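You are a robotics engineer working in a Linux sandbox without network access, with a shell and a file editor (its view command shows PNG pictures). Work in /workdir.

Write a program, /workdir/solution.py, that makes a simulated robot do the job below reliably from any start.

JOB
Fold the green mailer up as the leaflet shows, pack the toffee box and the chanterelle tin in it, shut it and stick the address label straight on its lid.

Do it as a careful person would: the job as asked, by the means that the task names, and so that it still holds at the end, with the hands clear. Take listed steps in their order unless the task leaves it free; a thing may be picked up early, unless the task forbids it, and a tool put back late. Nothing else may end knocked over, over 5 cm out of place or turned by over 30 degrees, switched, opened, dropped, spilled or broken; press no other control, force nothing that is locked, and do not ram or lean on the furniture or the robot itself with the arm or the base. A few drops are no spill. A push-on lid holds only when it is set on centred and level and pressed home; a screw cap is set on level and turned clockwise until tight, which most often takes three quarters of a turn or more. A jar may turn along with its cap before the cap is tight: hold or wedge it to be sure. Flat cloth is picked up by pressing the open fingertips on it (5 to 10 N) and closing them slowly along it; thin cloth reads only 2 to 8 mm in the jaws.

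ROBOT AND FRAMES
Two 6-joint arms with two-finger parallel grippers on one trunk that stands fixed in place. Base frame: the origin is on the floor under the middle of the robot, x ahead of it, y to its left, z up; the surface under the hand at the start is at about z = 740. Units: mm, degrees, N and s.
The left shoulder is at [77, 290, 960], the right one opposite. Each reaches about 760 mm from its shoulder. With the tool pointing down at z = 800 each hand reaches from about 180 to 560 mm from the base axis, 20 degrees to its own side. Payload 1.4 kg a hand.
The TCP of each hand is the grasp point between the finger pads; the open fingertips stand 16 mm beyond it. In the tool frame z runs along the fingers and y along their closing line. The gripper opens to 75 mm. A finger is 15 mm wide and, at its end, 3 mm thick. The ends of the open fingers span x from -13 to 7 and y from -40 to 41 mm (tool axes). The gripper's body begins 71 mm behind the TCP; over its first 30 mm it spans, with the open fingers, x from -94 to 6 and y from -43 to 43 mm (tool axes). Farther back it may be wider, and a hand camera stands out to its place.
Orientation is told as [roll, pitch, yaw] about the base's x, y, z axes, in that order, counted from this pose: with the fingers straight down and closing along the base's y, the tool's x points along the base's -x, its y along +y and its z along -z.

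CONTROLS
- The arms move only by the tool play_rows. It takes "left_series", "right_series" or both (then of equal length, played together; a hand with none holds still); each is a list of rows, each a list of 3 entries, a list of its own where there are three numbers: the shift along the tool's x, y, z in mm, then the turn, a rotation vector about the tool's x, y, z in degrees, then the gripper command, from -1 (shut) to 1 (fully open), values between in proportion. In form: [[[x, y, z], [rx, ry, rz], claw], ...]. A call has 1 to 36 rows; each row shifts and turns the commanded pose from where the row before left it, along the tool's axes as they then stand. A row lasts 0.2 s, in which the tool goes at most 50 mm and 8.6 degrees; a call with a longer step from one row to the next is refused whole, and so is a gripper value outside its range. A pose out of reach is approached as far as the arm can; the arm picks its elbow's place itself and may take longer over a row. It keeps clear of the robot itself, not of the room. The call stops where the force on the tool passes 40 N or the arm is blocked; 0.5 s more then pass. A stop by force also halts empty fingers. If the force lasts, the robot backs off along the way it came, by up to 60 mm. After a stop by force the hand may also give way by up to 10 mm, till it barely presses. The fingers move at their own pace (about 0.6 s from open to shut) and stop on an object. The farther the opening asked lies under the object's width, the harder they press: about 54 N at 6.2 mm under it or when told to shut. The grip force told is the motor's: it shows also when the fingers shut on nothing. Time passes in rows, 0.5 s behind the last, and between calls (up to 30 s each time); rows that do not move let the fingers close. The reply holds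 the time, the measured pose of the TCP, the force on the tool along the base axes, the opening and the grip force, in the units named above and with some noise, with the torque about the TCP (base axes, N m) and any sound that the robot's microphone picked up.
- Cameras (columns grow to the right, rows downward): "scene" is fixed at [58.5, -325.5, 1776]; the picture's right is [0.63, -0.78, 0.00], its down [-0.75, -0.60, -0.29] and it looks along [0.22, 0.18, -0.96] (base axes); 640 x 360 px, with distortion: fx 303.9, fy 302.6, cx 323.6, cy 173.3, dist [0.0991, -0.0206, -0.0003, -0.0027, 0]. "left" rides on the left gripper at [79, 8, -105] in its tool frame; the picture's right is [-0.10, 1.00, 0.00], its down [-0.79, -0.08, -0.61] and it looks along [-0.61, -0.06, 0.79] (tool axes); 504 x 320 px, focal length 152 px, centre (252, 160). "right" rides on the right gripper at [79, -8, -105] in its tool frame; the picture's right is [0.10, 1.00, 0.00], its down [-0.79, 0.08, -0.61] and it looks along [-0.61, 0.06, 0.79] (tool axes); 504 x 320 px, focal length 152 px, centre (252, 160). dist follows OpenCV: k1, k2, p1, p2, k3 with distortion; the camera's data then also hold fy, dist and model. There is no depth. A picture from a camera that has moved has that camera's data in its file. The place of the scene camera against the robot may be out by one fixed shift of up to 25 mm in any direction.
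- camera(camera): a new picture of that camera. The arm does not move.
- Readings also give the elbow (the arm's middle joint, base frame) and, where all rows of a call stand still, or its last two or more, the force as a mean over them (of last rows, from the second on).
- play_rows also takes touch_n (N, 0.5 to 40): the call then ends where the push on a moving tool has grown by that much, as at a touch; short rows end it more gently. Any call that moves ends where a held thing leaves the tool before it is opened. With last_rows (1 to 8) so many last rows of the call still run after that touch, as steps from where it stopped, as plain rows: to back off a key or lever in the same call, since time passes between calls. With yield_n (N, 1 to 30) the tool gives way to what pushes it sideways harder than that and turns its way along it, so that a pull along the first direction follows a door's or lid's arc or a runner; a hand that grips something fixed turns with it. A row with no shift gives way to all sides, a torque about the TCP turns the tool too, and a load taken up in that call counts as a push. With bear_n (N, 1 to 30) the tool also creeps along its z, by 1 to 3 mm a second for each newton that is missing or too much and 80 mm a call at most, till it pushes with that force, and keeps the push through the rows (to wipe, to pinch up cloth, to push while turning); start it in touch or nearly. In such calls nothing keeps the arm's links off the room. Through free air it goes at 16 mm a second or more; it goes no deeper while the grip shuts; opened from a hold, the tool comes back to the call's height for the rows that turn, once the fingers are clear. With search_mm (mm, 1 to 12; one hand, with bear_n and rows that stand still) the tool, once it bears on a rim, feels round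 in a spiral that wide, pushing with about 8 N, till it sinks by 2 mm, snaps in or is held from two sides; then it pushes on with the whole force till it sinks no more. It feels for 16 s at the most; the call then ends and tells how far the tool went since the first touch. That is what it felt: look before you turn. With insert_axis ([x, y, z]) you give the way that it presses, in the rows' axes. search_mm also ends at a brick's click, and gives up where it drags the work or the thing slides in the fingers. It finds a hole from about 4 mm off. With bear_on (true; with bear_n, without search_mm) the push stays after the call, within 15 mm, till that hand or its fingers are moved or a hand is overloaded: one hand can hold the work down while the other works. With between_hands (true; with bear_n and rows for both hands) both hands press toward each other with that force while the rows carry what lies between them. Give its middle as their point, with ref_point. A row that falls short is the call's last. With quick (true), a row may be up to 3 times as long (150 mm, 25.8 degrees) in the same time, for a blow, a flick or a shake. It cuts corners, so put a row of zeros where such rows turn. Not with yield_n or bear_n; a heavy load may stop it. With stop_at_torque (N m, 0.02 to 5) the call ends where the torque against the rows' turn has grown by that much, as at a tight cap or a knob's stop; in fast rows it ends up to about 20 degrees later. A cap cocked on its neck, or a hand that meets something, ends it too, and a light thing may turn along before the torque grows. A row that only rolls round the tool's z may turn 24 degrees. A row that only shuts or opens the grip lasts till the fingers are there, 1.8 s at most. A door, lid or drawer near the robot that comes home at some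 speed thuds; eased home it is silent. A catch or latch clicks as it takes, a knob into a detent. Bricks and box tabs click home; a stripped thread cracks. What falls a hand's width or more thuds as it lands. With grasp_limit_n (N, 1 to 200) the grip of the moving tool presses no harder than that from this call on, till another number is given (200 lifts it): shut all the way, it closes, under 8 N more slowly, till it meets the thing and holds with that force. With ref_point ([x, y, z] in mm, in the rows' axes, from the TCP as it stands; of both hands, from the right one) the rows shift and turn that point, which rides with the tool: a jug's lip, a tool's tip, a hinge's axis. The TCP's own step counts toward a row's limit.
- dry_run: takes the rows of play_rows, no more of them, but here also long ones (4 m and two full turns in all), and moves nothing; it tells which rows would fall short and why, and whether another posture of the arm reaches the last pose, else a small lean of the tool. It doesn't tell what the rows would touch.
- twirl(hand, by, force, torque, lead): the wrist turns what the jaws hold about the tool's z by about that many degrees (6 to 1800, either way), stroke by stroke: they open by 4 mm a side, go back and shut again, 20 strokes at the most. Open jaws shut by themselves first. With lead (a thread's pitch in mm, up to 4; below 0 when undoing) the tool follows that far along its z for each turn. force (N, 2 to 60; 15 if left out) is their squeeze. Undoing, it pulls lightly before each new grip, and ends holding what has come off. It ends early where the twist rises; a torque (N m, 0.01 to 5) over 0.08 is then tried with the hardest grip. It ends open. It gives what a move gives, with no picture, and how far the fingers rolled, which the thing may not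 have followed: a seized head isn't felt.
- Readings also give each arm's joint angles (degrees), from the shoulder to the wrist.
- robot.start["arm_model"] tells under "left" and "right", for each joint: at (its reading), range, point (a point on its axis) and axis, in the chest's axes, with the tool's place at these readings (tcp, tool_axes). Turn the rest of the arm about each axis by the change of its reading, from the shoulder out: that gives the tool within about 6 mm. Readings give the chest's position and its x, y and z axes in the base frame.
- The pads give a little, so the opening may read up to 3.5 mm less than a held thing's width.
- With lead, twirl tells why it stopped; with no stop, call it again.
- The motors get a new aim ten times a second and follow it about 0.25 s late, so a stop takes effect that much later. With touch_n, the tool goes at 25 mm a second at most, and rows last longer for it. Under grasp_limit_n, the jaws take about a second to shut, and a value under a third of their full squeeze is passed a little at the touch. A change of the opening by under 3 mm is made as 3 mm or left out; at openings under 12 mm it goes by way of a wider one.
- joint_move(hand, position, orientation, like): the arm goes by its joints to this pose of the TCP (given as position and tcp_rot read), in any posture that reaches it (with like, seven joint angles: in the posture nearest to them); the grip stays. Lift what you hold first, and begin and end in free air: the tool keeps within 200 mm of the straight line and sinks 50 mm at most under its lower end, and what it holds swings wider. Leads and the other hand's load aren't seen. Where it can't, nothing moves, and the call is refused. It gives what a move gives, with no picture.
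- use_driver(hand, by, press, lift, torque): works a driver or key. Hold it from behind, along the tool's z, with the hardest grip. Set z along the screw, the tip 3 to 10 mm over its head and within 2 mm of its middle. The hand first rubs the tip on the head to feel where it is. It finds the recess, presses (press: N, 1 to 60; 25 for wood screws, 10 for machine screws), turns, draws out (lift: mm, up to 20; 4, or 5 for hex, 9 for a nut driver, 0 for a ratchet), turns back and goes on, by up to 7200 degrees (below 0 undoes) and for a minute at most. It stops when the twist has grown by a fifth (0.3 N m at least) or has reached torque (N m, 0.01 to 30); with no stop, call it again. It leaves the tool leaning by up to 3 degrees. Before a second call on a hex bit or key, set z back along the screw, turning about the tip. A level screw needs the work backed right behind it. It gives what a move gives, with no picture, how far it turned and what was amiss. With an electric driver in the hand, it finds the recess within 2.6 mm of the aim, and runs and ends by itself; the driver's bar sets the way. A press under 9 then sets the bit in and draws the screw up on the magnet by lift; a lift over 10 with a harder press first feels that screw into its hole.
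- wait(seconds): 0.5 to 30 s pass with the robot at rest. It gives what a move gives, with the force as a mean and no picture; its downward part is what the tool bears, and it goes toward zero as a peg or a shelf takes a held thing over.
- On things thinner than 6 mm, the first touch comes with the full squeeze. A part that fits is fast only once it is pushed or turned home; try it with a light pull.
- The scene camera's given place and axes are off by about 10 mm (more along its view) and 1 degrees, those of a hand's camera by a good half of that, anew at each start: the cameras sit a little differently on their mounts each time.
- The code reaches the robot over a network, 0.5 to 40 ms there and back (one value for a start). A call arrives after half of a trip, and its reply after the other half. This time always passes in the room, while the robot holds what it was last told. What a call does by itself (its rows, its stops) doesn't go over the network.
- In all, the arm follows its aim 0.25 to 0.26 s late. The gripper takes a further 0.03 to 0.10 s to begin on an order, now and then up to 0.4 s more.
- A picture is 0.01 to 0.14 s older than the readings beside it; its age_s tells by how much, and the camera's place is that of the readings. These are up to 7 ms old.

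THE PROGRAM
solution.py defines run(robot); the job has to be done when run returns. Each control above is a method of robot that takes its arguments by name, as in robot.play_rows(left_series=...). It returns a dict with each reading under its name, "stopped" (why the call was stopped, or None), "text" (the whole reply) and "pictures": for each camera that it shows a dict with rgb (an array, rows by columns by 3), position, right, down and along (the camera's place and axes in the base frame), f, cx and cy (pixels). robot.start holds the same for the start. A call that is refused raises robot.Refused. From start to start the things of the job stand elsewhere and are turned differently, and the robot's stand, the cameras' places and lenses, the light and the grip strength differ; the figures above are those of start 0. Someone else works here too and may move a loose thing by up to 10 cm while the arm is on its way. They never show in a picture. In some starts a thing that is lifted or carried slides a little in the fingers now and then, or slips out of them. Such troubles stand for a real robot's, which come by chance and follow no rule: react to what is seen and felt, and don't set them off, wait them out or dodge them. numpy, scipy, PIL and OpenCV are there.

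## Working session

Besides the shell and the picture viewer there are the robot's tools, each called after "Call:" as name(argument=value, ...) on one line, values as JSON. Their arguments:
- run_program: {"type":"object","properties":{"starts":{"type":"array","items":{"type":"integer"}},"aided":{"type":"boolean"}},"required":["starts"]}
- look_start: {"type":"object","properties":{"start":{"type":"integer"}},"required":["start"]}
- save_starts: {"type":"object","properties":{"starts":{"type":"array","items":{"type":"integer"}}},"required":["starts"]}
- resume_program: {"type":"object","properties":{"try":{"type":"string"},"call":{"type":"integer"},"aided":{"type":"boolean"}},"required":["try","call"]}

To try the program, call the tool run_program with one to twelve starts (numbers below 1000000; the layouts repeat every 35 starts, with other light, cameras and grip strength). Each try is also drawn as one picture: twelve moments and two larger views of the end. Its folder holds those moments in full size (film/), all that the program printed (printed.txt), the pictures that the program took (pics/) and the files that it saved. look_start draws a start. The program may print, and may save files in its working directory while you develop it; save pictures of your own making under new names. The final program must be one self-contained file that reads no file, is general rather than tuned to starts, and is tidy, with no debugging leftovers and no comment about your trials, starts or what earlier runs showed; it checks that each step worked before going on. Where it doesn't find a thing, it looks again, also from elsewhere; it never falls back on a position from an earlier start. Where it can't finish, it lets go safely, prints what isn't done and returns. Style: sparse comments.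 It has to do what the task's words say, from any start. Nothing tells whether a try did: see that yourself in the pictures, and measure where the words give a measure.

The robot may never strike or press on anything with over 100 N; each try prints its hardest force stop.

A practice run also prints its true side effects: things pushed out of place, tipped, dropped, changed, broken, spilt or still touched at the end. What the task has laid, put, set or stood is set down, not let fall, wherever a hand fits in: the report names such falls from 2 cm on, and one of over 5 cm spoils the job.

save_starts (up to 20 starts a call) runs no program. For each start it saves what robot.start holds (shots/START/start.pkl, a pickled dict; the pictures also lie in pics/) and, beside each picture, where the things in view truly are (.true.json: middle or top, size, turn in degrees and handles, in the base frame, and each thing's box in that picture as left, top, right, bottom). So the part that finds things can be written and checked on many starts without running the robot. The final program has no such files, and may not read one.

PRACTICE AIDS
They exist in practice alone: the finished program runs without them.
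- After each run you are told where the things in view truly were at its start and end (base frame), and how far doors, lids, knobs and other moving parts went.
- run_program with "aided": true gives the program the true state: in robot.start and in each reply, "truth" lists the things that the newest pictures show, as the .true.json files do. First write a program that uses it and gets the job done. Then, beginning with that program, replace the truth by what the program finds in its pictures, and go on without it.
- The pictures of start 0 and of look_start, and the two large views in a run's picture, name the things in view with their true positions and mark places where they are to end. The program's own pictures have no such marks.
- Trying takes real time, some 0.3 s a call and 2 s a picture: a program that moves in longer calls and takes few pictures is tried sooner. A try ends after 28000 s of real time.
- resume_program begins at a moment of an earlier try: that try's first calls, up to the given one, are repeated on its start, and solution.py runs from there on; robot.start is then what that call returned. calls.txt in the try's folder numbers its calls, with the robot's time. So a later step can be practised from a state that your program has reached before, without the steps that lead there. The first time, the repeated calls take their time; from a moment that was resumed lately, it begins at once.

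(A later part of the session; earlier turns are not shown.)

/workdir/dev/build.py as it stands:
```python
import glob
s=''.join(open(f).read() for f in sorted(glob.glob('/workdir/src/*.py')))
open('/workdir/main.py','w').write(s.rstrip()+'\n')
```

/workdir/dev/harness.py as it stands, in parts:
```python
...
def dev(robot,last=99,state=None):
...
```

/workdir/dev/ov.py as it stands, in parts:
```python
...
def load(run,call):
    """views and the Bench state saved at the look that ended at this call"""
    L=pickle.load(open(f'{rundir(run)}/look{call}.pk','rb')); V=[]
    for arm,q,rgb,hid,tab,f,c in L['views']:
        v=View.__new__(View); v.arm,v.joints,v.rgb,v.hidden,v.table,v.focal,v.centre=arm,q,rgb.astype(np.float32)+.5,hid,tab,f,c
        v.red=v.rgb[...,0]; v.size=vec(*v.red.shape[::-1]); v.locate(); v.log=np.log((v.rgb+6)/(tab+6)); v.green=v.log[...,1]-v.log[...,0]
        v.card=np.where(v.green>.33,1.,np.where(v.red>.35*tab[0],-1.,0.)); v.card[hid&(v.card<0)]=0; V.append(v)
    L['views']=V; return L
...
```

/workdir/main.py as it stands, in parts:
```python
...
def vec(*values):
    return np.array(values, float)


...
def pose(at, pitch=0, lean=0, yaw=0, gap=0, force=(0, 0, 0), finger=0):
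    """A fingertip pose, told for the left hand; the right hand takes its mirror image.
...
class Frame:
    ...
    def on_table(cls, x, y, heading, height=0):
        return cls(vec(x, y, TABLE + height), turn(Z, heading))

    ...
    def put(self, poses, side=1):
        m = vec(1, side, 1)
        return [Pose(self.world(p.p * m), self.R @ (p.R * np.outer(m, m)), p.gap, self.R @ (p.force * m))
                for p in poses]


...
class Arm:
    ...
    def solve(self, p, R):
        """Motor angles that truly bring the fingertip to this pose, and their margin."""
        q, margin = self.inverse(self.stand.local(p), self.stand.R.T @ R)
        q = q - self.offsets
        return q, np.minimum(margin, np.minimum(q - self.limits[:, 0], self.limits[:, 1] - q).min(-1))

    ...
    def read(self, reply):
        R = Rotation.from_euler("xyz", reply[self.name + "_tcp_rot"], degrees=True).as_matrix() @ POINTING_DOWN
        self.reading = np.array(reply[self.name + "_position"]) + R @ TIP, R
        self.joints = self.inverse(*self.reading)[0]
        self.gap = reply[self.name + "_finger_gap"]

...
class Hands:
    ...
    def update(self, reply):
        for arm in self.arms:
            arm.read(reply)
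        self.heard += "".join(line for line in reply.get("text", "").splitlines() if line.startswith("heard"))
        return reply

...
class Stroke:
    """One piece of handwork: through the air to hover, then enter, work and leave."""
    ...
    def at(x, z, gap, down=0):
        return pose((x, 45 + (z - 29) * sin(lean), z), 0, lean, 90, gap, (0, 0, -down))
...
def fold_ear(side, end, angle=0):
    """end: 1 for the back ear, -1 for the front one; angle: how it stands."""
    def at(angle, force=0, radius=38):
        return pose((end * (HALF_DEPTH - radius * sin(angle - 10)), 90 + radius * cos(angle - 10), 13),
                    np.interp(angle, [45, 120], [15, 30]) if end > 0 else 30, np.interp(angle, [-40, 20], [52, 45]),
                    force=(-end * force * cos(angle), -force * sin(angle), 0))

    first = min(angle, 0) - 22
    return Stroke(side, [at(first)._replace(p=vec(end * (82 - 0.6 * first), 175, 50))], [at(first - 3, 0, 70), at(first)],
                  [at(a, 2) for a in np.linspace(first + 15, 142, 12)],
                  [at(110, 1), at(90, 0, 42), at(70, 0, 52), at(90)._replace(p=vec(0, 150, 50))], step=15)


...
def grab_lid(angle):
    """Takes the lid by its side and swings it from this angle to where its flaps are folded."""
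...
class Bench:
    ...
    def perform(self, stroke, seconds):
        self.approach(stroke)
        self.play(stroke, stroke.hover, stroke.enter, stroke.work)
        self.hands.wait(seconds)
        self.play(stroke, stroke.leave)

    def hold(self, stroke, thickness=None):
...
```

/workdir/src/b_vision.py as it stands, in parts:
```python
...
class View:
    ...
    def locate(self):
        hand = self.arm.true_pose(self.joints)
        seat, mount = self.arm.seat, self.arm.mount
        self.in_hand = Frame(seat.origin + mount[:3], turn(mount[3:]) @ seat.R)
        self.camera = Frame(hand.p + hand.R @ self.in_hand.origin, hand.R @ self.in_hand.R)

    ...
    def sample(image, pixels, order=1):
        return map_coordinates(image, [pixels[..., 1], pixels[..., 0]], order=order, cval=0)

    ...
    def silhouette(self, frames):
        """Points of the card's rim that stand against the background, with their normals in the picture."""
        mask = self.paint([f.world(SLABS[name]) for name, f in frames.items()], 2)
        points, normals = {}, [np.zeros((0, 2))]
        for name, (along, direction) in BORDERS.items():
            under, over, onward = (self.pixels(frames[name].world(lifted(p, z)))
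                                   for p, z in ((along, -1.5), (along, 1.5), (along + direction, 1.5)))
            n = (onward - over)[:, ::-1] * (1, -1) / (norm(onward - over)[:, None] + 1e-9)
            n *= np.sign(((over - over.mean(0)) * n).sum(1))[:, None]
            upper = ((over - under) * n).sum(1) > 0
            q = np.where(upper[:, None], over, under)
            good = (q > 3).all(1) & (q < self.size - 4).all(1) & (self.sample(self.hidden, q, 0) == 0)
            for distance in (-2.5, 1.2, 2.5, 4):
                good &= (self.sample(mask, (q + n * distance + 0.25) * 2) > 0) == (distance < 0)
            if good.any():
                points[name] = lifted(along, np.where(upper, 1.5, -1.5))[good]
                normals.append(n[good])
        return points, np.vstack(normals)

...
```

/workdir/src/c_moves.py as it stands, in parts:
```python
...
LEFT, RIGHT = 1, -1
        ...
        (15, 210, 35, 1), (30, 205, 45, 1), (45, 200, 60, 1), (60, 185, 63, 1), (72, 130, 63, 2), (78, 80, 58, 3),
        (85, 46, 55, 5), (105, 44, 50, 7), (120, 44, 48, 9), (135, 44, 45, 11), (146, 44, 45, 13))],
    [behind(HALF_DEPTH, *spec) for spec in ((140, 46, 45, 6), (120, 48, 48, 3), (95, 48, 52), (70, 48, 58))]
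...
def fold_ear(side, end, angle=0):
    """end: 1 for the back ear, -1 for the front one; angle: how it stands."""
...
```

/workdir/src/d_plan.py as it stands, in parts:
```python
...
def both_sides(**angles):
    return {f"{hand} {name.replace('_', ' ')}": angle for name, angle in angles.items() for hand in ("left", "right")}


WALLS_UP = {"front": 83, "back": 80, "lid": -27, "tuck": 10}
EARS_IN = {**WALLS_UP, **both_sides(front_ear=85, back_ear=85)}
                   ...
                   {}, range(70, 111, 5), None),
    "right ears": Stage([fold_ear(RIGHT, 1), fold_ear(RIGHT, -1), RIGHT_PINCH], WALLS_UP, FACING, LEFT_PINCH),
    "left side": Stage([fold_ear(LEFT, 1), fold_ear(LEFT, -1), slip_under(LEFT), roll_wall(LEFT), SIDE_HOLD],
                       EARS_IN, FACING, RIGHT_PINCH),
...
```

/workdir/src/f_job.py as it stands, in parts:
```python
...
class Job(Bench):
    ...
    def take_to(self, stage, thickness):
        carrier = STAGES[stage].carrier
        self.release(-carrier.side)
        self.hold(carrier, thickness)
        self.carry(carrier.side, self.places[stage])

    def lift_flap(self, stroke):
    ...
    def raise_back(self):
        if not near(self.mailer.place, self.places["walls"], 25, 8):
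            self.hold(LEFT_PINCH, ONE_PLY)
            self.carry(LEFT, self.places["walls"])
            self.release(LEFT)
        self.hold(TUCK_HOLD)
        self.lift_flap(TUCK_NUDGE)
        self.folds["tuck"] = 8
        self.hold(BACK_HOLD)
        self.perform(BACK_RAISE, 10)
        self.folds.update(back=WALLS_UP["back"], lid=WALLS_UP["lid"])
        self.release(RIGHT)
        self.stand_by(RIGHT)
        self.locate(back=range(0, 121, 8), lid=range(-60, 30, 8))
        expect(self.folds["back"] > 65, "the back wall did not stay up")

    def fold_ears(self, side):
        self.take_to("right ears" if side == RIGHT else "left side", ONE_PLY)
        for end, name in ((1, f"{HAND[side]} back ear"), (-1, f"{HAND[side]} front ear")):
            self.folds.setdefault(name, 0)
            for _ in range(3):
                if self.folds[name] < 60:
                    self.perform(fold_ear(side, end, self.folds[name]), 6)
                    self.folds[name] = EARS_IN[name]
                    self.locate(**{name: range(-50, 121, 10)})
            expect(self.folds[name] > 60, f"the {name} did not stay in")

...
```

```bash
cd /workdir && ls dev runs | tr '\n' ' '; cat dev/s2.py dev/s3.py dev/s4.py | cut -c1-260
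```

```text
dev: build.py geo.py harness.py hooks.py kin.py lib.py mock.py mock2.py ov.py s2.py s3.py s4.py s5.py s6.py s7.py st.py view.py vis.py  runs: 004_start16 005_start0 006_start0 007_start28 008_start28 009_start28 010_start28 011_start28 012_start28 013_start28 014_start28 015_start28 016_start28 017_start28 018_start28 019_start10 020_start10 021_start19 022_start10 023_start10 024_start10 025_start10 026_start10 027_start10 028_start10 029_start10 030_start10 031_start10 032_start10 033_start10 034_start10 035_start10 036_start10 037_start10 038_start10 039_start10 040_start10 041_start10 042_start10 043_start10 044_start10 045_start10 046_start10 047_start10 048_start10 048_start20 048_start27 048_start3 049_start10 050_start10 051_start10 052_start10 053_start10 054_start10 055_start10 056_start10 057_start10 058_start10 059_start10 060_start28 061_start10 062_start28 063_start28 064_start0 064_start11 064_start16 064_start18 064_start2 064_start21 064_start27 064_start29 065_start16 066_start10 067_start10 068_start10 069_start10 exec(open('/workdir/dev/geo.py').read())
def nudge2(d,h,o,e,L,key,N=11,top=27,N2=None):
    f=Flap(d,h,o,e); a=-12; N2=N if N2 is None else N2
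    for rep in range(4):
        mv(d,h,f.P(-L-18,25,a),f.P(-L-7,4,a),f.P(-L-7,0,a,0,-5),f.P(-L-2,0,a,3,-5),f.P(-L-2,0,a,N,-5),step=12)
        A=lambda th,N=None:f.P(-2-L*cosd(th),L*sind(th)+2,min(a,-2-th),np.interp(L*sind(th),[6,30],[N0,N2]) if N is None else N); N0=N
        n=int(L*np.radians(top)/4)
        mv(d,h,*[A(t) for t in np.linspace(0,top,n+1)[1:]]); st(d,h,MF(d),'nudge')
        if T(d)[key]>15: d.wait(3); mv(d,h,A(18,N2*.6),A(9,N2*.3),A(4,0),f.P(-L-18,15,a),step=12); st(d,h,MF(d),'rel'); return
        mv(d,h,f.P(-L-5,25,a))
def step2(d):
    d.pic('scene'); M=MF(d); v=M.R[:,0]; hf='left' if v[1]<0 else 'right'; hb=OTHER[hf]
    U=-30*np.sign(M.R[0,1])
    d.play({hf:d.jpath(hf,*Flap(d,hf,M.P(-56.5,U,0),v).P(-80,60,-5)),hb:d.jpath(hb,*Flap(d,hb,M.P(18,U,0),-v).P(0,60,45))})
    f=hold(d,hb,M.P(18,U,0),-v,45); M=MF(d)
    nudge2(d,hf,M.P(-56.5,U,0),v,61,'fw')
    M=MF(d); b=Flap(d,hf,M.P(-56.5,U,0),v)
    mv(d,hf,b.P(-78,15,35),b.P(-68,2,35),b.P(-56,2,35),step=15); st(d,hf,M,'under')
    mv(d,hf,*[b.A(t,52,35,4) for t in (20,40,60,80,100,120,135,148)],step=15); st(d,hf,M,'over'); d.wait(8)
    mv(d,hf,b.A(120,52,35,2),b.A(95,52,35),b.A(70,55,35),b.P(-50,90,20),step=20); st(d,hf,M,'off')
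    mv(d,hb,f.P(0,3,45),f.P(-10,50,45))
    d.play({hb:chain(d,hb,[Flap(d,hb,M.P(228,U,0),-v).P(-75,60,-5)]),hf:chain(d,hf,[b.P(40,90,15)])})
    d.pic('scene'); d.mark('back'); back(d)
def back(d):
    M=MF(d); v=M.R[:,0]; hf='left' if v[1]<0 else 'right'; hb=OTHER[hf];U=-30*np.sign(M.R[0,1])
    f=hold(d,hf,M.P(170,U,0),v,45); M=MF(d)
    nudge2(d,hb,M.P(228,U,0),-v,52,'tf')
    mv(d,hf,f.P(0,3,45),f.P(0,40,45),f.P(-150,60,15)); M=MF(d)
    f=hold(d,hf,M.P(-12,U,0),v,15); M=MF(d)
    M=MF(d); b=Flap(d,hb,M.P(56.5,U,0),-v)
    mv(d,hb,b.P(-240,15,35),b.P(-230,2,35),b.P(-214,2,35),step=15); st(d,hb,M,'under')
    mv(d,hb,*[b.A(*k) for k in ((15,210,35,1),(30,205,45,1),(45,200,60,1),(60,185,63,1),(72,130,63,2),(78,80,58,3),(85,46,55,5))],step=20); st(d,hb,M); d.mark('over'); over(d)
def over(d):
    M=MF(d); v=M.R[:,0]; hf='left' if v[1]<0 else 'right'; hb=OTHER[hf];U=-30*np.sign(M.R[0,1]); b=Flap(d,hb,M.P(56.5,U,0),-v); f=Flap(d,hf,M.P(-12,U,0),v)
    for th,r,lean,N in ((105,44,50,7),(120,44,48,9),(135,44,45,11),(146,44,45,13),(155,44,45,16),(163,44,45,19)):
        mv(d,hb,b.A(th,r,lean,N),step=20); st(d,hb,M,th)
    d.pic('scene','roof'); d.wait(10); st(d,hb,M)
    mv(d,hb,b.A(140,46,45,6),b.A(120,48,48,3),b.A(95,48,52),b.A(70,48,58),b.P(-90,35,55),step=20); st(d,hb,M,'off')
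    mv(d,hf,f.P(0,3,15),f.P(0,100,15)); d.pic('scene','back'); d.wait(20); st(d,hf,M); d.mark('turn')
exec(open('/workdir/dev/s2.py').read())
SG={'left':1,'right':-1}
def gp(gap): return gap/37.5-1
def PM(d,h,M,at,o,F=(0,0,0),g=-1):
    """at and F in the mailer frame with u toward the hand's own side"""
    m=V(1,SG[h],1); return W(d,h,M.P(*(V(*at)*m)),M.R@ori(h,*o),M.R@(V(*F)*m),g)
def tm(d,h,M,tag=''):
    print(f'[{d.n}]',tag,h[0],'tip',(tipM(d,h,M)*V(1,SG[h],1)).round(),'F',(M.R.T@d.F(h)*V(1,SG[h],1)).round(),'gap',d.last[h+'_finger_gap'],d.ang())
def pinch(d,h,M,v=-61):
    o=(0,40,90)
    d.play({h:d.jpath(h,*PM(d,h,M,(v,80,85),o,g=gp(36)))})
    mv(d,h,PM(d,h,M,(v,45,29),o,g=gp(36)),step=15); mv(d,h,PM(d,h,M,(v,45,29),o)); 
    mv(d,h,PM(d,h,M,(-56.5,45,29),o,(0,0,-5))); tm(d,h,M,'pinch')
def turn(d):
    M=MF(d); h='right'; o='left'
    d.jgo(o,V(330,300,900),rpy([0,-20,-20]))
    mv(d,h,up(d,h,60)); p,R,g=PM(d,h,M,(-61,80,130),(0,40,90),g=gp(36))
    mv(d,h,(V(300,-170,930),rpy([0,-40,10]),-1),(p,R,g))
    pinch(d,h,M)
    ws=[]
    for t in np.linspace(0,1,7)[1:]:
        N=Frame(M.c[:2]*(1-t)+V(430,-50)*t,-180+90*t); ws.append(PM(d,h,N,(-56.5,45,29),(0,40,90),(0,0,-3)))
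    mv(d,h,*ws,step=15,ang=5); mv(d,h,PM(d,h,N,(-56.5,45,29),(0,40,90),(0,0,-8))); d.pic('scene','p2'); tm(d,h,MF(d),'turned'); d.mark('ears')
def ears(d,h):
    for v0,s in((57,-1),(-56.5,1)):
        M=MF(d); o=lambda th:(np.interp(th,[45,120],[15,30]) if s<0 else 30,np.interp(th,[-40,20],[52,45]),0)
        A=lambda th,N=0,r=38:PM(d,h,M,(v0+s*r*sind(th-10),90+r*cosd(th-10),13),o(th),(s*N*cosd(th),-N*sind(th),0))
        t0=int(min(0,T(d).get(h[0]+('be' if s<0 else 'fe'),0)))-22
        d.play({h:d.jpath(h,*PM(d,h,M,(v0-s*(25-t0*.6),175,50),o(t0)))})
        mv(d,h,A(t0-3,0,70),A(t0),step=15); tm(d,h,M,'start')
        mv(d,h,*[A(t,2) for t in np.linspace(t0+15,142,12)],step=15); tm(d,h,M)
        d.wait(6)
        mv(d,h,A(110,1),A(90,0,42),A(70,0,52),PM(d,h,M,(0,150,50),o(90)),step=15); tm(d,h,M,'off')
    d.pic('scene','ears'); d.mark('side'+h)
exec(open('/workdir/dev/s3.py').read())
def PF(d,h,M,at,o,gap,F=(0,0,0)):
    """at = tip of the inner finger"""
    m=V(1,SG[h],1); return W(d,h,M.P(*(V(*at)*m)),M.R@ori(h,*o),M.R@(V(*F)*m),gp(gap),TIP+V(0,-SG[h]*gap/2,0))
def side(d,h):
    H=OTHER[h]; M=MF(d); s=SG[h]; keep=(*d.cmd[H],-1)
    d.play({h:d.jpath(h,*PM(d,h,M,(0,250,40),(10,35,0)))})
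    p,R=d.meas(H); r=rot(M.R[:,0],s*5); o=M.P(0,-s*93,0)
    mv(d,H,W(d,H,o+r@(p+R@TIP-o),r@R,(0,0,2)),step=5,ang=2); tm(d,H,M,'roll')
    mv(d,h,PM(d,h,M,(0,240,6),(10,35,0)),PM(d,h,M,(0,207,5),(10,35,0)),step=12); tm(d,h,M,'under')
    mv(d,H,keep,step=5,ang=2); M=MF(d)
    A=lambda th,o,N,r=105:PM(d,h,M,(0,93+r*cosd(th)+4*sind(th),r*sind(th)-4*cosd(th)),o,(0,-N*sind(th),N*cosd(th)))
    for ks in (((15,(10,35,0),1),(30,(10,40,0),1),(45,(15,50,0),1)),((60,(20,50,0),1),(75,(25,45,0),1),(90,(30,35,0),2))):
        mv(d,h,*[A(*k) for k in ks],step=15); tm(d,h,M,ks[-1][0])
    d.pic('scene','up'); d.mark('roll'+h); roll(d,h)
def roll(d,h):
    M=MF(d)
    B=lambda ph,lean,gap,N=3,r=42:PF(d,h,M,(0,89-r*sind(ph)+5*cosd(ph),61+r*cosd(ph)+5*sind(ph)),(30,lean,0),gap,(0,-N*cosd(ph),-N*sind(ph)))
    for ks in (((0,35,15),(5,33,30),(10,30,45),(15,27,60),(20,24,74),(30,20,74),(45,15,74)),((60,10,74),(75,5,74),(90,0,74),(100,0,74))):
        mv(d,h,*[B(*k) for k in ks],step=8); tm(d,h,M,ks[-1][0])
    mv(d,h,*[PF(d,h,M,(0,u,z),(30,0,0),74,(0,0,-3)) for u,z in ((50,45),(53,32),(54,20))],step=8); tm(d,h,M)
    Q=lambda gap,z=20,F=0,u=89.5:PM(d,h,M,(0,u,z),(30,0,0),(0,0,-F),g=gp(gap))
    mv(d,h,Q(40)); d.mark('press'+h); press(d,h)
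def press(d,h):
    M=MF(d)
    Q=lambda gap,z=20,F=0,u=89.5:PM(d,h,M,(0,u,z),(30,0,0),(0,0,-F),g=gp(gap))
    for gap in (24,18,14,0): mv(d,h,Q(gap)); tm(d,h,M)
    d.wait(1); mv(d,h,Q(40,20,0,89.5),step=5); o=(25,0,0); mv(d,h,PM(d,h,M,(-10,89.5,85),o,g=gp(40))); mv(d,h,PM(d,h,M,(-10,89.5,85),o));  tm(d,h,M,'off')
    mv(d,h,PM(d,h,M,(-10,89.5,64),o),step=8); mv(d,h,PM(d,h,M,(-10,89.5,64),o,(0,0,-20)),step=5); mv(d,h,PM(d,h,M,(-10,89.5,95),o)); tm(d,h,M)
    d.pic('scene','done'); d.mark('done'+h)
```

```bash
cd /workdir && cat runs/069*/log.txt | cut -c1-220 | tail -40; nproc; free -g
```

```text
== 4 fold the right ears in
 [116] look True [380. -71.  88.] d [ 1.  1. -0.] err [-7. -5. -1.] [(160, 0.58)] fr82/82 tu12/8 ba76/75 li-25/-25
 [117] l  off [ 0.3 -2.6 -0.4] F [ 0.  0. -8.] felt [-6.  5.  8.] gap 2.1
 [118] l  off [-1.  -2.1 -0.8] F [ 0.  0. -8.] felt [-2. -1.  4.] gap 2.2
 [120] look True [397. -66.  11.] d [-1. -1.  1.] err [-4.  0. -0.] [(120, 0.77)] fr82/90 tu9/8 ba74/72 li-27/-25 rbe-3/-1
 [121] r  off [3.  0.3 3.4] F [1. 2. 0.] felt [-1. -1.  2.] gap 0.0
 [124] look True [394. -70.  10.] d [-3. -4. -1.] err [-6. -4. -1.] [(219, 0.92), (217, 0.92)] fr90/90 tu8/8 ba68/68 li-24/-25 rbe85/85
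 [126] look True [392. -69.  10.] d [-2.  1. -0.] err [-8. -3. -1.] [(182, 0.89)] fr89/90 tu7/8 ba67/68 li-23/-25 rbe85/85 rfe0/-1
 [127] r  off [ 1.4 -3.8  0.4] F [-2.  1.  0.] felt [ 5. -6. -2.] gap 0.0
 [130] look True [394. -70.  10.] d [ 1. -1.  0.] err [-6. -4. -1.] [(204, 0.87), (205, 0.87)] fr90/90 tu7/8 ba67/68 li-23/-25 rbe85/85 rfe85/79
== 5 fold the left ears in
 [135] look True [394. -69.  10.] d [ 0.  1. -0.] err [-6. -3. -1.] [(254, 0.82)] fr85/83 tu6/8 ba68/68 li-24/-25 rbe85/85 rfe85/79
 [136] r  off [-1.6 -2.7 -1.1] F [ 0.  0. -8.] felt [-3. -1.  8.] gap 2.1
 [137] r  off [-4.  -2.9 -0.8] F [ 0.  0. -8.] felt [2. 2. 5.] gap 2.1
 [139] look False [398. -80. -10.] d [0. 0. 0.] err [-2. -3. -1.] [(62, 0.44), (15, 0.07)] fr85/90 tu6/8 ba68/67 li-24/-25 rbe85/85 rfe85/79 lbe0/-1
 [141] look True [394. -80. -10.] d [-4. -0.  0.] err [-6. -3. -1.] [(128, 0.9)] fr85/90 tu6/8 ba66/67 li-25/-25 rbe85/85 rfe85/79 lbe0/-1
 [143] look False [394. -80. -10.] d [0. 0. 0.] err [-6. -3. -1.] [(63, 0.44), (27, 0.13)] fr85/90 tu6/8 ba66/67 li-25/-25 rbe85/85 rfe85/79 lbe0/-1
 [145] look True [394. -80. -10.] d [-0. -0.  0.] err [-6. -3. -1.] [(126, 0.89)] fr84/90 tu6/8 ba66/67 li-25/-25 rbe84/85 rfe85/79 lbe0/-1
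 [147] look False [394. -80. -10.] d [0. 0. 0.] err [-6. -3. -1.] [(66, 0.46), (8, 0.04)] fr84/90 tu6/8 ba66/67 li-25/-25 rbe84/85 rfe85/79 lbe0/-1
 [149] look True [393. -81. -10.] d [-0. -1. -0.] err [-7. -4. -1.] [(127, 0.89)] fr84/90 tu6/8 ba66/67 li-25/-25 rbe84/85 rfe85/79 lbe0/-1
 [151] look False [393. -81. -10.] d [0. 0. 0.] err [-7. -4. -1.] [(66, 0.46), (12, 0.06)] fr84/90 tu6/8 ba66/67 li-25/-25 rbe84/85 rfe85/79 lbe0/-1
 [153] look True [394. -80. -10.] d [0. 1. 0.] err [-6. -3. -1.] [(128, 0.88)] fr84/90 tu6/8 ba65/67 li-26/-25 rbe84/85 rfe85/79 lbe0/-1
2
               total        used        free      shared  buff/cache   available
Mem:               3           0           3           0           0           3
Swap:              0           0           0
```

```bash
cd /workdir && python3 - <<'E'
import re
def sub(f,a,b):
    s=open(f).read(); assert s.count(a)==1,(f,a,s.count(a)); open(f,'w').write(s.replace(a,b))
sub('src/b_vision.py',"""                good &= (self.sample(mask, (q + n * distance + 0.25) * 2) > 0) == (distance < 0)
""","""                good &= (self.sample(mask, (q + n * distance + 0.25) * 2) > 0) == (distance < 0)
            good &= (self.sample(self.card, q + n * 4, 0) != 0) | (self.sample(self.card, q - n * 4, 0) <= 0)  # a dark ground
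""")
sub('src/c_moves.py',"(135, 44, 45, 11), (146, 44, 45, 13))],","(135, 44, 45, 11), (146, 44, 45, 13),\n        (155, 44, 45, 16), (162, 44, 45, 19))],")
sub('src/d_plan.py','''WALLS_UP = {"front": 83, "back": 80, "lid": -27, "tuck": 10}''','''WALLS_UP = {"front": 83, "back": 88, "lid": -27, "tuck": 10, **both_sides(front_ear=0, back_ear=-35)}''')
sub('src/d_plan.py','fold_ear(RIGHT, 1),','fold_ear(RIGHT, 1, -40),')
sub('src/d_plan.py','fold_ear(LEFT, 1),','fold_ear(LEFT, 1, -40),')
sub('src/f_job.py','''        self.folds.update(back=WALLS_UP["back"], lid=WALLS_UP["lid"])
''','''        self.folds = {**WALLS_UP, "front": self.folds["front"]}
''')
sub('src/f_job.py','''        self.locate(back=range(0, 121, 8), lid=range(-60, 30, 8))
''','''        self.locate(back=range(0, 121, 8), lid=range(-60, 30, 8), **both_sides(back_ear=range(-70, 21, 10)))
''')
sub('src/f_job.py','''            self.folds.setdefault(name, 0)
            for _ in range(3):
                if self.folds[name] < 60:
                    self.perform(fold_ear(side, end, self.folds[name]), 6)
                    self.folds[name] = EARS_IN[name]
                    self.locate(**{name: range(-50, 121, 10)})
''','''            for _ in range(3):
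                if self.folds[name] < 60:
                    self.perform(fold_ear(side, end, min(self.folds[name], WALLS_UP[name])), 6)
                    self.folds[name] = EARS_IN[name]
                    self.locate(**{name: range(-70, 121, 10)})
''')
sub('src/f_job.py','''        self.hold(carrier, thickness)
''','''        self.hold(carrier, thickness)
        self.folds["front"] = 90
''')
E
python3 dev/build.py; cat > solution.py <<'E'
exec(open('/workdir/dev/harness.py').read())
main.ATTEMPTS=1
def run(robot): dev(robot,last=11,state=(68,2))
E
```

```text
(no output)
```

Call:
resume_program(try="068_start10", call=87, aided=true)

```text
start 10: the program ran to its end; ended at 250 s after 31 calls; force stops 0; side effects: parcel front is still touched; picture: runs/070_start10/film.png
truly, at the start (base frame, mm): green mailer middle [448.0, 16.0, 741.0], turned -179.0 degrees; toffee box middle [595.0, 214.0, 749.0], turned -37.0 degrees; green mailer inside top [448.0, 12.0, 743.0], turned -179.0 degrees; chanterelle tin middle [458.0, 313.0, 749.0], turned -46.0 degrees; address label middle [569.0, -438.0, 815.0], turned -77.0 degrees; green mailer right back ear middle [334.0, -70.0, 741.0], turned to 0.0 degrees (shut 90.0, open 0.0); green mailer right lid wing middle [345.0, -158.0, 741.0], turned to 0.0 degrees (shut 90.0, open 0.0); green mailer right outer wall middle [324.0, 15.0, 741.0], turned to -0.0 degrees (shut 90.0, open 0.0); green mailer right wall top middle [290.0, 15.0, 741.0], turned to -0.0 degrees (shut 90.0, open 0.0); green mailer right inner wall middle [256.0, 14.0, 741.0], turned to -0.0 degrees (shut 90.0, open 0.0); green mailer back wall middle [448.0, -71.0, 741.0], turned to -0.0 degrees (shut 90.0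, open 0.0); green mailer lid middle [449.0, -156.0, 741.0], turned to -0.0 degrees (shut 90.0, open 0.0); green mailer right front ear middle [332.0, 101.0, 741.0], turned to -0.0 degrees (shut 90.0, open 0.0); green mailer tuck flap middle [450.0, -238.0, 741.0], turned to -0.0 degrees (shut 90.0, open 0.0); green mailer front wall middle [447.0, 103.0, 741.0], turned to 0.0 degrees (shut 90.0, open 0.0); green mailer left lid wing middle [554.0, -156.0, 741.0], turned to 0.0 degrees (shut 90.0, open 0.0)
truly, at the end (base frame, mm): green mailer middle [402.0, -64.0, 742.0], turned -79.0 degrees; toffee box middle [595.0, 214.0, 749.0], turned -37.0 degrees; green mailer inside top [406.0, -64.0, 743.0], turned -79.0 degrees; chanterelle tin middle [458.0, 313.0, 749.0], turned -46.0 degrees; address label middle [569.0, -438.0, 815.0], turned -77.0 degrees; green mailer front wall middle [347.0, -75.0, 772.0], turned to 89.6 degrees (shut 90.0, open 0.0); green mailer left front ear middle [324.0, 37.0, 771.0], turned to -0.7 degrees (shut 90.0, open 0.0); green mailer left outer wall middle [378.0, 57.0, 742.0], turned to 0.4 degrees (shut 90.0, open 0.0); green mailer left wall top middle [371.0, 90.0, 742.0], turned to 0.1 degrees (shut 90.0, open 0.0); green mailer back wall middle [460.0, -53.0, 772.0], turned to 85.3 degrees (shut 90.0, open 0.0); green mailer left back ear middle [454.0, 57.0, 769.0], turned to -39.5 degrees (shut 90.0, open 0.0); green mailer left inner wall middle [365.0, 123.0, 742.0], turned to -0.0 degrees (shut 90.0, open 0.0); green mailer right front ear middle [369.0, -188.0, 771.0], turned to -0.7 degrees (shut 90.0, open 0.0); green mailer lid middle [502.0, -44.0, 840.0], turned to -41.9 degrees (shut 90.0, open 0.0); green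 mailer left lid wing middle [482.0, 58.0, 841.0], turned to 0.2 degrees (shut 90.0, open 0.0); green mailer right outer wall middle [427.0, -186.0, 742.0], turned to 0.1 degrees (shut 90.0, open 0.0)
truly, parts that move: green mailer right back ear turns from 90 (shut) to 0 (open) degrees: 0 at the start, -71.4 to 0.3 on the way, -39.6 at the end; green mailer right lid wing turns from 90 (shut) to 0 (open) degrees: 0 at the start, 0 to 0.1 on the way, 0.1 at the end; green mailer right outer wall turns from 90 (shut) to 0 (open) degrees: -0 at the start, -0 to 0.1 on the way, 0.1 at the end; green mailer right wall top turns from 90 (shut) to 0 (open) degrees: -0 at the start, -0 to 0.2 on the way, 0.2 at the end; green mailer right inner wall turns from 90 (shut) to 0 (open) degrees: -0 at the start, -0 to -0 on the way, -0 at the end; green mailer back wall turns from 90 (shut) to 0 (open) degrees: -0 at the start, -0 to 158.9 on the way, 85.3 at the end; green mailer lid turns from 90 (shut) to 0 (open) degrees: -0 at the start, -76.1 to 4 on the way, -41.9 at the end; green mailer right front ear turns from 90 (shut) to 0 (open) degrees: -0 at the start, -10.7 to 0.1 on the way, -0.7 at the end
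3 ok @112 126s fr82 ba89 li-42 tu8 lbe-40 rbe-40
Setback: the right hand did not get to its place.
4 FAIL @118 26s fr90 ba85 li-42 tu8 lbe-40 rbe-40
```

```bash
cd /workdir && cat runs/070*/log.txt | cut -c1-220 | tail -40; cat /tmp/dry.py; python3 - <<'E'
import sys,pickle; sys.path.insert(0,'/workdir')
from main import *
job,n,tr=pickle.load(open('/workdir/runs/070_start10/step3.pk','rb'))
print(job.places)
E
```

```text
== 3 raise the back wall
 [91] look True [380. -67.  88.] d [-1. -0. -1.] err [-7. -2. -1.] [(148, 0.74)] fr84/82
 [92] r  off [-2.5 -5.2 -3.8] F [  0.   2. -22.] felt [ 2. -4. 21.] gap 0.0
 [94] look True [380. -68.  88.] d [ 0. -2. -0.] err [-7. -3. -1.] [(78, 0.85)] fr84/82
 [95] l  off [ 2.4 -2.3 -3.1] F [ -0. -11.   0.] felt [-3. 12.  0.] gap 0.0
 [101] look True [378. -64.  88.] d [-2.  4.  0.] err [-9.  1. -1.] [(140, 0.7)] fr82/82 tu11/8
 [102] r  off [ 0.3 -3.7 -2.2] F [  0.   2. -22.] felt [ 1. -0. 17.] gap 0.0
 [104] look True [378. -71.  88.] d [ 0. -7. -0.] err [-9. -6. -1.] [(94, 0.7)] fr84/82 tu12/8
 [106] l  off [-1.6 12.4 -3. ] F [ -0.  -6. -18.] felt [ 3. 20. 31.] gap 0.0
 [112] look True [379. -72.  88.] d [ 0. -1.  0.] err [-8. -6. -1.] [(186, 0.58), (194, 0.64)] fr79/82 ba75/89 li-25/-42 tu6/8 lfe0/-1 rfe0/-1 lbe-32/-40 rbe-37/-40
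== 4 fold the right ears in
 [116] look True [380. -71.  88.] d [ 1.  1. -0.] err [-7. -5. -1.] [(189, 0.64)] fr83/82 ba87/89 li-37/-42 tu2/8 lfe-2/-1 rfe-0/-1 lbe-37/-40 rbe-42/-40
 [117] l  off [-0.  -2.4 -1.1] F [ 0.  0. -8.] felt [ 3. -5.  7.] gap 2.1
 [118] l  off [ 0.2 -0.5 -1.9] F [ 0.  0. -8.] felt [ 3. -5.  3.] gap 2.1
# dry run of Job with truth instead of vision
import sys,os,json; os.makedirs('/tmp/mock',exist_ok=True); os.chdir('/tmp/mock'); sys.path.insert(0,'/workdir/dev')
exec(open('/workdir/dev/harness.py').read()); from mock2 import Mock
def dry(st,last=99,first=1):
    r=Rec(Mock(st)); J=Job(r); T={}
    for f in glob.glob(f'/workdir/shots/{st}/pics/*.true.json'):
        for t in json.load(open(f))['things']: T[t['name']]=t
    l=T['address label']; m=T['green mailer']; J.mailer=Frame.on_table(*m['centre'][:2],m['yaw']+90); J.label=Frame.on_table(*l['centre'][:2],l['yaw']+90,75)
    J.goods={n:Frame.on_table(*T[n]['centre'][:2],T[n]['yaw']) for n in GOODS}
    near=np.clip(min(min(g.origin[0] for g in J.goods.values())-70,l['centre'][0]-70,m['centre'][0]-90),170,315)
    J.site=Site(J.arms,J.label,np.array([[-1,0,near],[0,1,-l['centre'][1]-820]]),J.mailer); f=f'/tmp/mock/plan{st}.pk'
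    if os.path.exists(f): J.places=pickle.load(open(f,'rb'))
    else:
        J.places={}; p=None
        for n,s in STAGES.items(): J.places[n]=p=J.site.choose(s,p)
        pickle.dump(J.places,open(f,'wb'))
    J.hands.travel({a:BASE.put(SURVEY[-1:],a.side) for a in J.hands.arms})
    Bench.look=lambda s,scans:True; Job.see_good=lambda s,n:True; Job.see_label=lambda s:True; main.expect=lambda c,t:c or t.startswith(('the jaws','the wall','the label')) or 'slipped' in t or print('EXPECT',t); main.ONE_PLY=main.TWO_PLY=None
    _fly=Bench.fly
    def fly(s,side,goal):
        a=s.arms[side]; pts=s.obstacles(side); tr=[]; r.r.hook=lambda m:tr.append(Pose(m.pose[a.name][0]+m.pose[a.name][1]@TIP,m.pose[a.name][1],m.gap[a.name],None)); n=r.n
        _fly(s,side,goal); r.r.hook=None; c=[clearance(p,pts) for p in tr]
        if min(c)<8: print(f'   fly {a.name} n={n} rows {len(tr)} c {c[0]:.0f} {min(c):.0f} {c[-1]:.0f} ->',s.mailer.local(goal.p).round())
    J.fly=fly.__get__(J); _sl=J.slide
    def slide(n,spot): print('   slide',n[:3],J.goods[n].origin[:2],spot[:2]); _sl(n,spot)
    _in=J.hands.go_both; LEGS=[]
    J.hands.go_both=lambda p,step:(len(p[J.hands.left])>4 and LEGS.append(len(p[J.hands.left])),_in(p,step))[1]
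    J.slide=slide; out=f'{st} near {near:.0f}:'
    for i,(what,step) in list(enumerate(J.steps()))[first:last+1]:
        t0=time.time()
        try: step()
        except Setback as e: print('  SETBACK',st,what,e); break
        out+=f' {i}@{r.n}/{time.time()-t0:.0f}s'
    print(out,'legs',LEGS,'rows',sum(max(len(k.get('left_series',[])),len(k.get('right_series',[]))) for _,k,_ in r.log),flush=True)
for st in sys.argv[1:]: dry(int(st))
{'walls': array([386., -65.,  90.]), 'right ears': array([398., -65.,  10.]), 'left side': array([398., -80., -10.]), 'right side': array([386., -95.,   0.]), 'packing': array([386., -80., -15.]), 'flaps': array([386., -35.,  -5.]), 'shutting': array([386., -35.,  -5.])}
```

```bash
cd /workdir && cat > /tmp/m1.py <<'E'
import sys,pickle; sys.path.insert(0,'/workdir')
from main import *
np.set_printoptions(precision=0,suppress=True,linewidth=170)
job,n,tr=pickle.load(open('/workdir/runs/070_start10/step3.pk','rb'))
for side,pl in ((RIGHT,'right ears'),(LEFT,'left side')):
    M=Frame.on_table(*job.places[pl]); a=job.arms[side]
    s=fold_ear(side,1,-40)
    for p,l in zip(M.put(s.poses),s.poses):
        q,m=a.solve(p.p,p.R); print(side,l.p,q,round(m))
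print(a.limits)
for ang in(-27,-43):
  s=grab_lid(ang); M=Frame.on_table(*job.places['packing']); a=job.arms[RIGHT]
  for p,l in zip(M.put(s.poses),s.poses):
        q,m=a.solve(p.p,p.R); print(ang,l.p,q,round(m))
E
python3 /tmp/m1.py
```

```text
-1 [ 119. -175.   50.] [ -6.  88.  -1.  98. -53. -18.] -2
-1 [ 124. -108.   13.] [  1.  77.  30.  69. -54.  -6.] 10
-1 [  93. -102.   13.] [  1.  67.  51.  58. -54.  -6.] 26
-1 [  88. -111.   13.] [ -0.  67.  51.  59. -54.  -8.] 26
-1 [  81. -119.   13.] [ -1.  65.  54.  59. -53.  -9.] 29
-1 [  71. -125.   13.] [ -1.  62.  59.  56. -51. -10.] 35
-1 [  60. -128.   13.] [ -1.  59.  65.  53. -49.  -9.] 39
-1 [  49. -127.   13.] [ -1.  55.  71.  50. -47.  -9.] 41
-1 [  38. -123.   13.] [ -1.  53.  75.  47. -47.  -8.] 41
-1 [  29. -116.   13.] [ -0.  50.  82.  41. -47.  -6.] 41
-1 [  23. -107.   13.] [  1.  47.  89.  32. -47.  -3.] 41
-1 [ 19. -96.  13.] [  2.  44.  95.  24. -46.   0.] 42
-1 [ 19. -85.  13.] [  4.  42. 100.  15. -45.   4.] 43
-1 [ 22. -74.  13.] [  6.  41. 103.   9. -44.   7.] 44
-1 [ 28. -65.  13.] [  7.  42. 102.   9. -43.   9.] 45
-1 [ 19. -83.  13.] [  4.  42. 101.  14. -45.   4.] 43
-1 [ 15. -97.  13.] [  2.  43.  96.  24. -46.  -0.] 42
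-1 [  11. -116.   13.] [ -1.  46.  90.  34. -47.  -6.] 41
-1 [   0. -150.   50.] [ -6.  38.  93.  40. -48. -12.] 40
1 [119. 175.  50.] [-9. 73. 30. 63. 51. -4.] 9
1 [124. 108.  13.] [-16.  77.  32.  50.  49. -15.] 10
1 [ 93. 102.  13.] [-17.  68.  51.  38.  48. -16.] 26
1 [ 88. 111.  13.] [-16.  67.  53.  38.  49. -15.] 28
1 [ 81. 119.  13.] [-16.  64.  57.  38.  48. -14.] 32
1 [ 71. 125.  13.] [-15.  61.  62.  36.  46. -13.] 37
1 [ 60. 128.  13.] [-16.  58.  67.  35.  44. -13.] 43
1 [ 49. 127.  13.] [-17.  56.  72.  32.  42. -13.] 46
1 [ 38. 123.  13.] [-17.  54.  76.  30.  42. -14.] 46
1 [ 29. 116.  13.] [-18.  51.  81.  24.  40. -16.] 47
1 [ 23. 107.  13.] [-20.  48.  87.  16.  39. -19.] 49
1 [19. 96. 13.] [-22.  47.  92.   9.  36. -22.] 52
1 [19. 85. 13.] [-24.  46.  95.   3.  34. -24.] 54
1 [22. 74. 13.] [-26.  46.  96.  -0.  32. -26.] 56
1 [28. 65. 13.] [-27.  47.  93.   0.  31. -27.] 57
1 [19. 83. 13.] [-24.  46.  95.   2.  33. -24.] 54
1 [15. 97. 13.] [-22.  46.  93.   9.  36. -22.] 51
1 [ 11. 116.  13.] [-19.  47.  90.  16.  39. -18.] 49
1 [  0. 150.  50.] [-15.  37.  98.  18.  40. -14.] 48
[[-173.  148.]
 [ -88.  118.]
 [ -12.  161.]
 [ -74.  102.]
 [ -88.   88.]
 [-118.  118.]]
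-27 [  93. -150.  111.] [-13.  37.  81.  70. -60. -77.] 28
-27 [  88. -110.  103.] [ -9.  40.  81.  64. -66. -70.] 22
-27 [ 83. -68.  96.] [ -4.  42.  82.  55. -70. -60.] 18
-27 [ 76. -68. 100.] [ -3.  41.  84.  54. -70. -59.] 18
-27 [ 76. -68. 100.] [ -3.  41.  84.  54. -70. -59.] 18
-27 [ 76. -68. 100.] [ -3.  41.  84.  54. -70. -59.] 18
-27 [ 72. -68. 102.] [ -3.  36.  91.  45. -69. -58.] 19
-27 [ 67. -68. 103.] [ -2.  31.  98.  36. -67. -57.] 21
-27 [ 63. -68. 104.] [ -2.  27. 104.  28. -66. -57.] 22
-27 [ 59. -68. 104.] [ -1.  23. 111.  19. -64. -57.] 24
-27 [ 54. -68. 104.] [ -0.  20. 117.  11. -63. -57.] 25
-27 [ 50. -68. 104.] [  0.  18. 122.   2. -61. -58.] 27
-27 [ 46. -68. 103.] [  1.  16. 128.  -7. -59. -58.] 29
-27 [ 46. -68. 103.] [  1.  16. 128.  -7. -59. -58.] 29
-27 [  36. -165.  140.] [-19.   9. 119.  45. -68. -98.] 20
-43 [ 105. -150.  100.] [-13.  54.  58.  93. -61. -78.] 9
-43 [  98. -110.   92.] [ -9.  56.  60.  88. -68. -72.] 14
-43 [ 91. -68.  88.] [ -4.  58.  61.  81. -73. -64.] 15
-43 [ 85. -68.  93.] [ -4.  56.  63.  80. -73. -63.] 15
-43 [ 85. -68.  93.] [ -4.  56.  63.  80. -73. -63.] 15
-43 [ 85. -68.  93.] [ -4.  56.  63.  80. -73. -63.] 15
-43 [ 80. -68.  97.] [ -4.  47.  75.  66. -71. -61.] 17
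-43 [ 75. -68. 100.] [ -3.  40.  85.  53. -70. -59.] 18
-43 [ 70. -68. 102.] [ -3.  33.  94.  41. -68. -58.] 20
-43 [ 64. -68. 104.] [ -2.  28. 103.  29. -66. -57.] 22
-43 [ 58. -68. 104.] [ -1.  23. 112.  17. -64. -57.] 24
-43 [ 52. -68. 104.] [  0.  19. 120.   6. -61. -57.] 27
-43 [ 46. -68. 103.] [  1.  16. 128.  -7. -59. -58.] 29
-43 [ 46. -68. 103.] [  1.  16. 128.  -7. -59. -58.] 29
-43 [  36. -165.  140.] [-19.   9. 119.  45. -68. -98.] 20
```

```bash
cd /workdir && cat > /tmp/sub.py <<'E'
def sub(f,a,b):
    f='/workdir/src/'+[n for n in __import__('os').listdir('/workdir/src') if n.startswith(f)][0]
    s=open(f).read(); assert s.count(a)==1,(f,a,s.count(a)); open(f,'w').write(s.replace(a,b))
E
python3 - <<'E'
exec(open('/tmp/sub.py').read())
sub('c',"""    return Stroke(side, [at(first)._replace(p=vec(end * (82 - 0.6 * first), 175, 50))], [at(first - 3, 0, 70), at(first)],""",
"""    outside = at(first - 3, 0, 60)
    return Stroke(side, [pose((outside.p[0], 175, 45), 25, 50)], [outside, at(first)],""")
E
python3 dev/build.py; python3 /tmp/m1.py | sed -n '1,3p;20,22p'; cat > solution.py <<'E'
exec(open('/workdir/dev/harness.py').read())
main.ATTEMPTS=1
def run(robot): dev(robot,last=11,state=(70,3))
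E
```

```text
-1 [ 114. -175.   45.] [ -7.  65.  45.  63. -53. -13.] 21
-1 [ 114. -106.   13.] [  1.  73.  38.  65. -54.  -6.] 15
-1 [  93. -102.   13.] [  1.  67.  51.  58. -54.  -6.] 26
1 [114. 175.  45.] [-9. 61. 56. 40. 47. -9.] 30
1 [114. 106.  13.] [-16.  74.  39.  46.  49. -15.] 15
1 [ 93. 102.  13.] [-17.  68.  51.  38.  48. -16.] 26
```

Call:
resume_program(try="070_start10", call=112, aided=true)

```text
start 10: the program ran to its end; ended at 325 s after 41 calls; force stops 0; side effects: parcel front is still touched; picture: runs/071_start10/film.png
truly, at the start (base frame, mm): green mailer middle [448.0, 16.0, 741.0], turned -179.0 degrees; toffee box middle [595.0, 214.0, 749.0], turned -37.0 degrees; green mailer inside top [448.0, 12.0, 743.0], turned -179.0 degrees; chanterelle tin middle [458.0, 313.0, 749.0], turned -46.0 degrees; address label middle [569.0, -438.0, 815.0], turned -77.0 degrees; green mailer right back ear middle [334.0, -70.0, 741.0], turned to 0.0 degrees (shut 90.0, open 0.0); green mailer right lid wing middle [345.0, -158.0, 741.0], turned to 0.0 degrees (shut 90.0, open 0.0); green mailer right outer wall middle [324.0, 15.0, 741.0], turned to -0.0 degrees (shut 90.0, open 0.0); green mailer right wall top middle [290.0, 15.0, 741.0], turned to -0.0 degrees (shut 90.0, open 0.0); green mailer right inner wall middle [256.0, 14.0, 741.0], turned to -0.0 degrees (shut 90.0, open 0.0); green mailer back wall middle [448.0, -71.0, 741.0], turned to -0.0 degrees (shut 90.0, open 0.0); green mailer lid middle [449.0, -156.0, 741.0], turned to -0.0 degrees (shut 90.0, open 0.0); green mailer right front ear middle [332.0, 101.0, 741.0], turned to -0.0 degrees (shut 90.0, open 0.0); green mailer tuck flap middle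 [450.0, -238.0, 741.0], turned to -0.0 degrees (shut 90.0, open 0.0); green mailer front wall middle [447.0, 103.0, 741.0], turned to 0.0 degrees (shut 90.0, open 0.0); green mailer left lid wing middle [554.0, -156.0, 741.0], turned to 0.0 degrees (shut 90.0, open 0.0)
truly, at the end (base frame, mm): green mailer middle [403.0, -76.0, 741.0], turned -99.0 degrees; toffee box middle [595.0, 214.0, 749.0], turned -37.0 degrees; green mailer inside top [407.0, -77.0, 743.0], turned -99.0 degrees; chanterelle tin middle [458.0, 313.0, 749.0], turned -46.0 degrees; address label middle [569.0, -438.0, 815.0], turned -77.0 degrees; green mailer right front ear middle [356.0, -164.0, 771.0], turned to 79.2 degrees (shut 90.0, open 0.0); green mailer front wall middle [347.0, -67.0, 772.0], turned to 90.0 degrees (shut 90.0, open 0.0); green mailer right outer wall middle [383.0, -199.0, 742.0], turned to 0.2 degrees (shut 90.0, open 0.0); green mailer right back ear middle [425.0, -174.0, 774.0], turned to 82.9 degrees (shut 90.0, open 0.0); green mailer back wall middle [464.0, -86.0, 772.0], turned to 80.3 degrees (shut 90.0, open 0.0); green mailer right inner wall middle [373.0, -265.0, 742.0], turned to -0.0 degrees (shut 90.0, open 0.0); green mailer left front ear middle [365.0, 46.0, 771.0], turned to -0.6 degrees (shut 90.0, open 0.0); green mailer right lid wing middle [495.0, -197.0, 836.0], turned to 0.1 degrees (shut 90.0, open 0.0); green mailer lid middle [511.0, -94.0, 836.0], turned to -41.9 degrees (shut 90.0, open 0.0); green mailer left outer wall middle [423.0, 46.0, 742.0], turned to 0.4 degrees (shut 90.0, open 0.0); green mailer left back ear middle [495.0, 21.0, 768.0], turned to -35.6 degrees (shut 90.0, open 0.0)
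truly, parts that move: green mailer right back ear turns from 90 (shut) to 0 (open) degrees: 0 at the start, -71.4 to 141.9 on the way, 82.9 at the end; green mailer right lid wing turns from 90 (shut) to 0 (open) degrees: 0 at the start, 0 to 0.1 on the way, 0.1 at the end; green mailer right outer wall turns from 90 (shut) to 0 (open) degrees: -0 at the start, -0 to 0.2 on the way, 0.2 at the end; green mailer right wall top turns from 90 (shut) to 0 (open) degrees: -0 at the start, -0 to 0.2 on the way, 0.1 at the end; green mailer right inner wall turns from 90 (shut) to 0 (open) degrees: -0 at the start, -0 to -0 on the way, -0 at the end; green mailer back wall turns from 90 (shut) to 0 (open) degrees: -0 at the start, -0 to 158.9 on the way, 80.3 at the end; green mailer lid turns from 90 (shut) to 0 (open) degrees: -0 at the start, -76.1 to 4 on the way, -41.9 at the end; green mailer right front ear turns from 90 (shut) to 0 (open) degrees: -0 at the start, -0.7 to 136.5 on the way, 79.2 at the end
4 ok @130 107s fr90 ba81 li-42 tu8 lbe-39 rfe79 rbe83
Setback: the mailer does not stay in place.
5 FAIL @153 96s fr90 ba80 li-42 tu8 lbe-36 rfe79 rbe83
```

```bash
cd /workdir && cat runs/071*/log.txt | cut -c1-200 | tail -40; python3 dev/ov.py last 139 141 120 124
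```

```text
== 4 fold the right ears in
 [116] look True [381. -71.  88.] d [ 2.  1. -0.] err [-6. -5. -1.] [(186, 0.63)] fr83/82 ba86/89 li-37/-42 tu2/8 lfe-2/-1 rfe-1/-1 lbe-36/-40 rbe-42/-40
 [117] l  off [-0.7 -2.9 -0.6] F [ 0.  0. -8.] felt [-6.  6.  8.] gap 2.2
 [118] l  off [-2.  -1.2 -0.9] F [ 0.  0. -8.] felt [-3. -0.  5.] gap 2.2
 [120] look True [396. -68.  11.] d [-2. -3.  1.] err [-4. -3. -0.] [(141, 0.89)] fr90/90 ba87/86 li-42/-42 tu5/8 lfe-2/-1 rfe-1/-1 lbe-35/-40 rbe-43/-40
 [121] r  off [2.  0.4 2.3] F [1. 2. 0.] felt [-1. -1.  0.] gap 0.0
 [124] look True [394. -69.  11.] d [-1. -0. -0.] err [-6. -4. -0.] [(240, 0.92), (240, 0.92)] fr90/90 ba81/81 li-40/-42 tu7/8 lfe-1/-1 rfe-2/-1 lbe-35/-40 rbe90/83
 [126] look True [393. -68.  10.] d [-2.  1. -0.] err [-7. -3. -1.] [(183, 0.89)] fr90/90 ba81/81 li-41/-42 tu7/8 lfe-2/-1 rfe-2/-1 lbe-36/-39 rbe90/83
 [127] r  off [ 0.8 -4.1  0.8] F [-2.  1.  0.] felt [ 0. -6.  1.] gap 0.0
 [130] look True [394. -69.  11.] d [ 1. -1.  0.] err [-6. -4. -0.] [(210, 0.87), (209, 0.87)] fr90/90 ba80/81 li-40/-42 tu7/8 lfe-0/-1 rfe85/79 lbe-36/-39 rbe90/83
== 5 fold the left ears in
 [135] look True [394. -68.  10.] d [-0.  0. -0.] err [-6. -3. -1.] [(264, 0.82)] fr85/83 ba82/81 li-43/-42 tu6/8 lfe-0/-1 rfe85/79 lbe-38/-39 rbe89/83
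 [136] r  off [-1.6 -1.6 -0.7] F [ 0.  0. -8.] felt [-2. -2.  5.] gap 2.1
 [137] r  off [-2.1 -2.1 -0.5] F [ 0.  0. -8.] felt [ 1. -1.  9.] gap 2.1
 [139] look False [398. -80. -10.] d [0. 0. 0.] err [-5. -4. -1.] [(53, 0.39), (12, 0.05)] fr90/90 ba82/80 li-43/-42 tu6/8 lfe-0/-1 rfe85/79 lbe-38/-36 rbe89/83
 [141] look True [395. -80. -10.] d [-3. -0.  0.] err [-8. -4. -1.] [(121, 0.91)] fr90/90 ba80/80 li-43/-42 tu6/8 lfe-1/-1 rfe85/79 lbe-38/-36 rbe88/83
 [143] look False [395. -80. -10.] d [0. 0. 0.] err [-8. -4. -1.] [(56, 0.42), (19, 0.07)] fr90/90 ba80/80 li-43/-42 tu6/8 lfe-1/-1 rfe85/79 lbe-38/-36 rbe88/83
 [145] look True [396. -81. -10.] d [ 1. -0. -0.] err [-7. -5. -1.] [(125, 0.95)] fr90/90 ba79/80 li-43/-42 tu6/8 lfe-2/-1 rfe85/79 lbe-38/-36 rbe87/83
 [147] look False [396. -81. -10.] d [0. 0. 0.] err [-7. -5. -1.] [(45, 0.35), (17, 0.09)] fr90/90 ba79/80 li-43/-42 tu6/8 lfe-2/-1 rfe85/79 lbe-38/-36 rbe87/83
 [149] look True [396. -80. -10.] d [0. 0. 0.] err [-7. -4. -1.] [(123, 0.92)] fr90/90 ba79/80 li-42/-42 tu6/8 lfe-2/-1 rfe85/79 lbe-38/-36 rbe86/83
 [151] look False [396. -80. -10.] d [0. 0. 0.] err [-7. -4. -1.] [(48, 0.37), (18, 0.07)] fr90/90 ba79/80 li-42/-42 tu6/8 lfe-2/-1 rfe85/79 lbe-38/-36 rbe86/83
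 [153] look True [395. -81. -10.] d [-1. -0. -0.] err [-8. -5. -1.] [(127, 0.95)] fr90/90 ba79/80 li-42/-42 tu6/8 lfe-1/-1 rfe85/79 lbe-38/-36 rbe86/83
```

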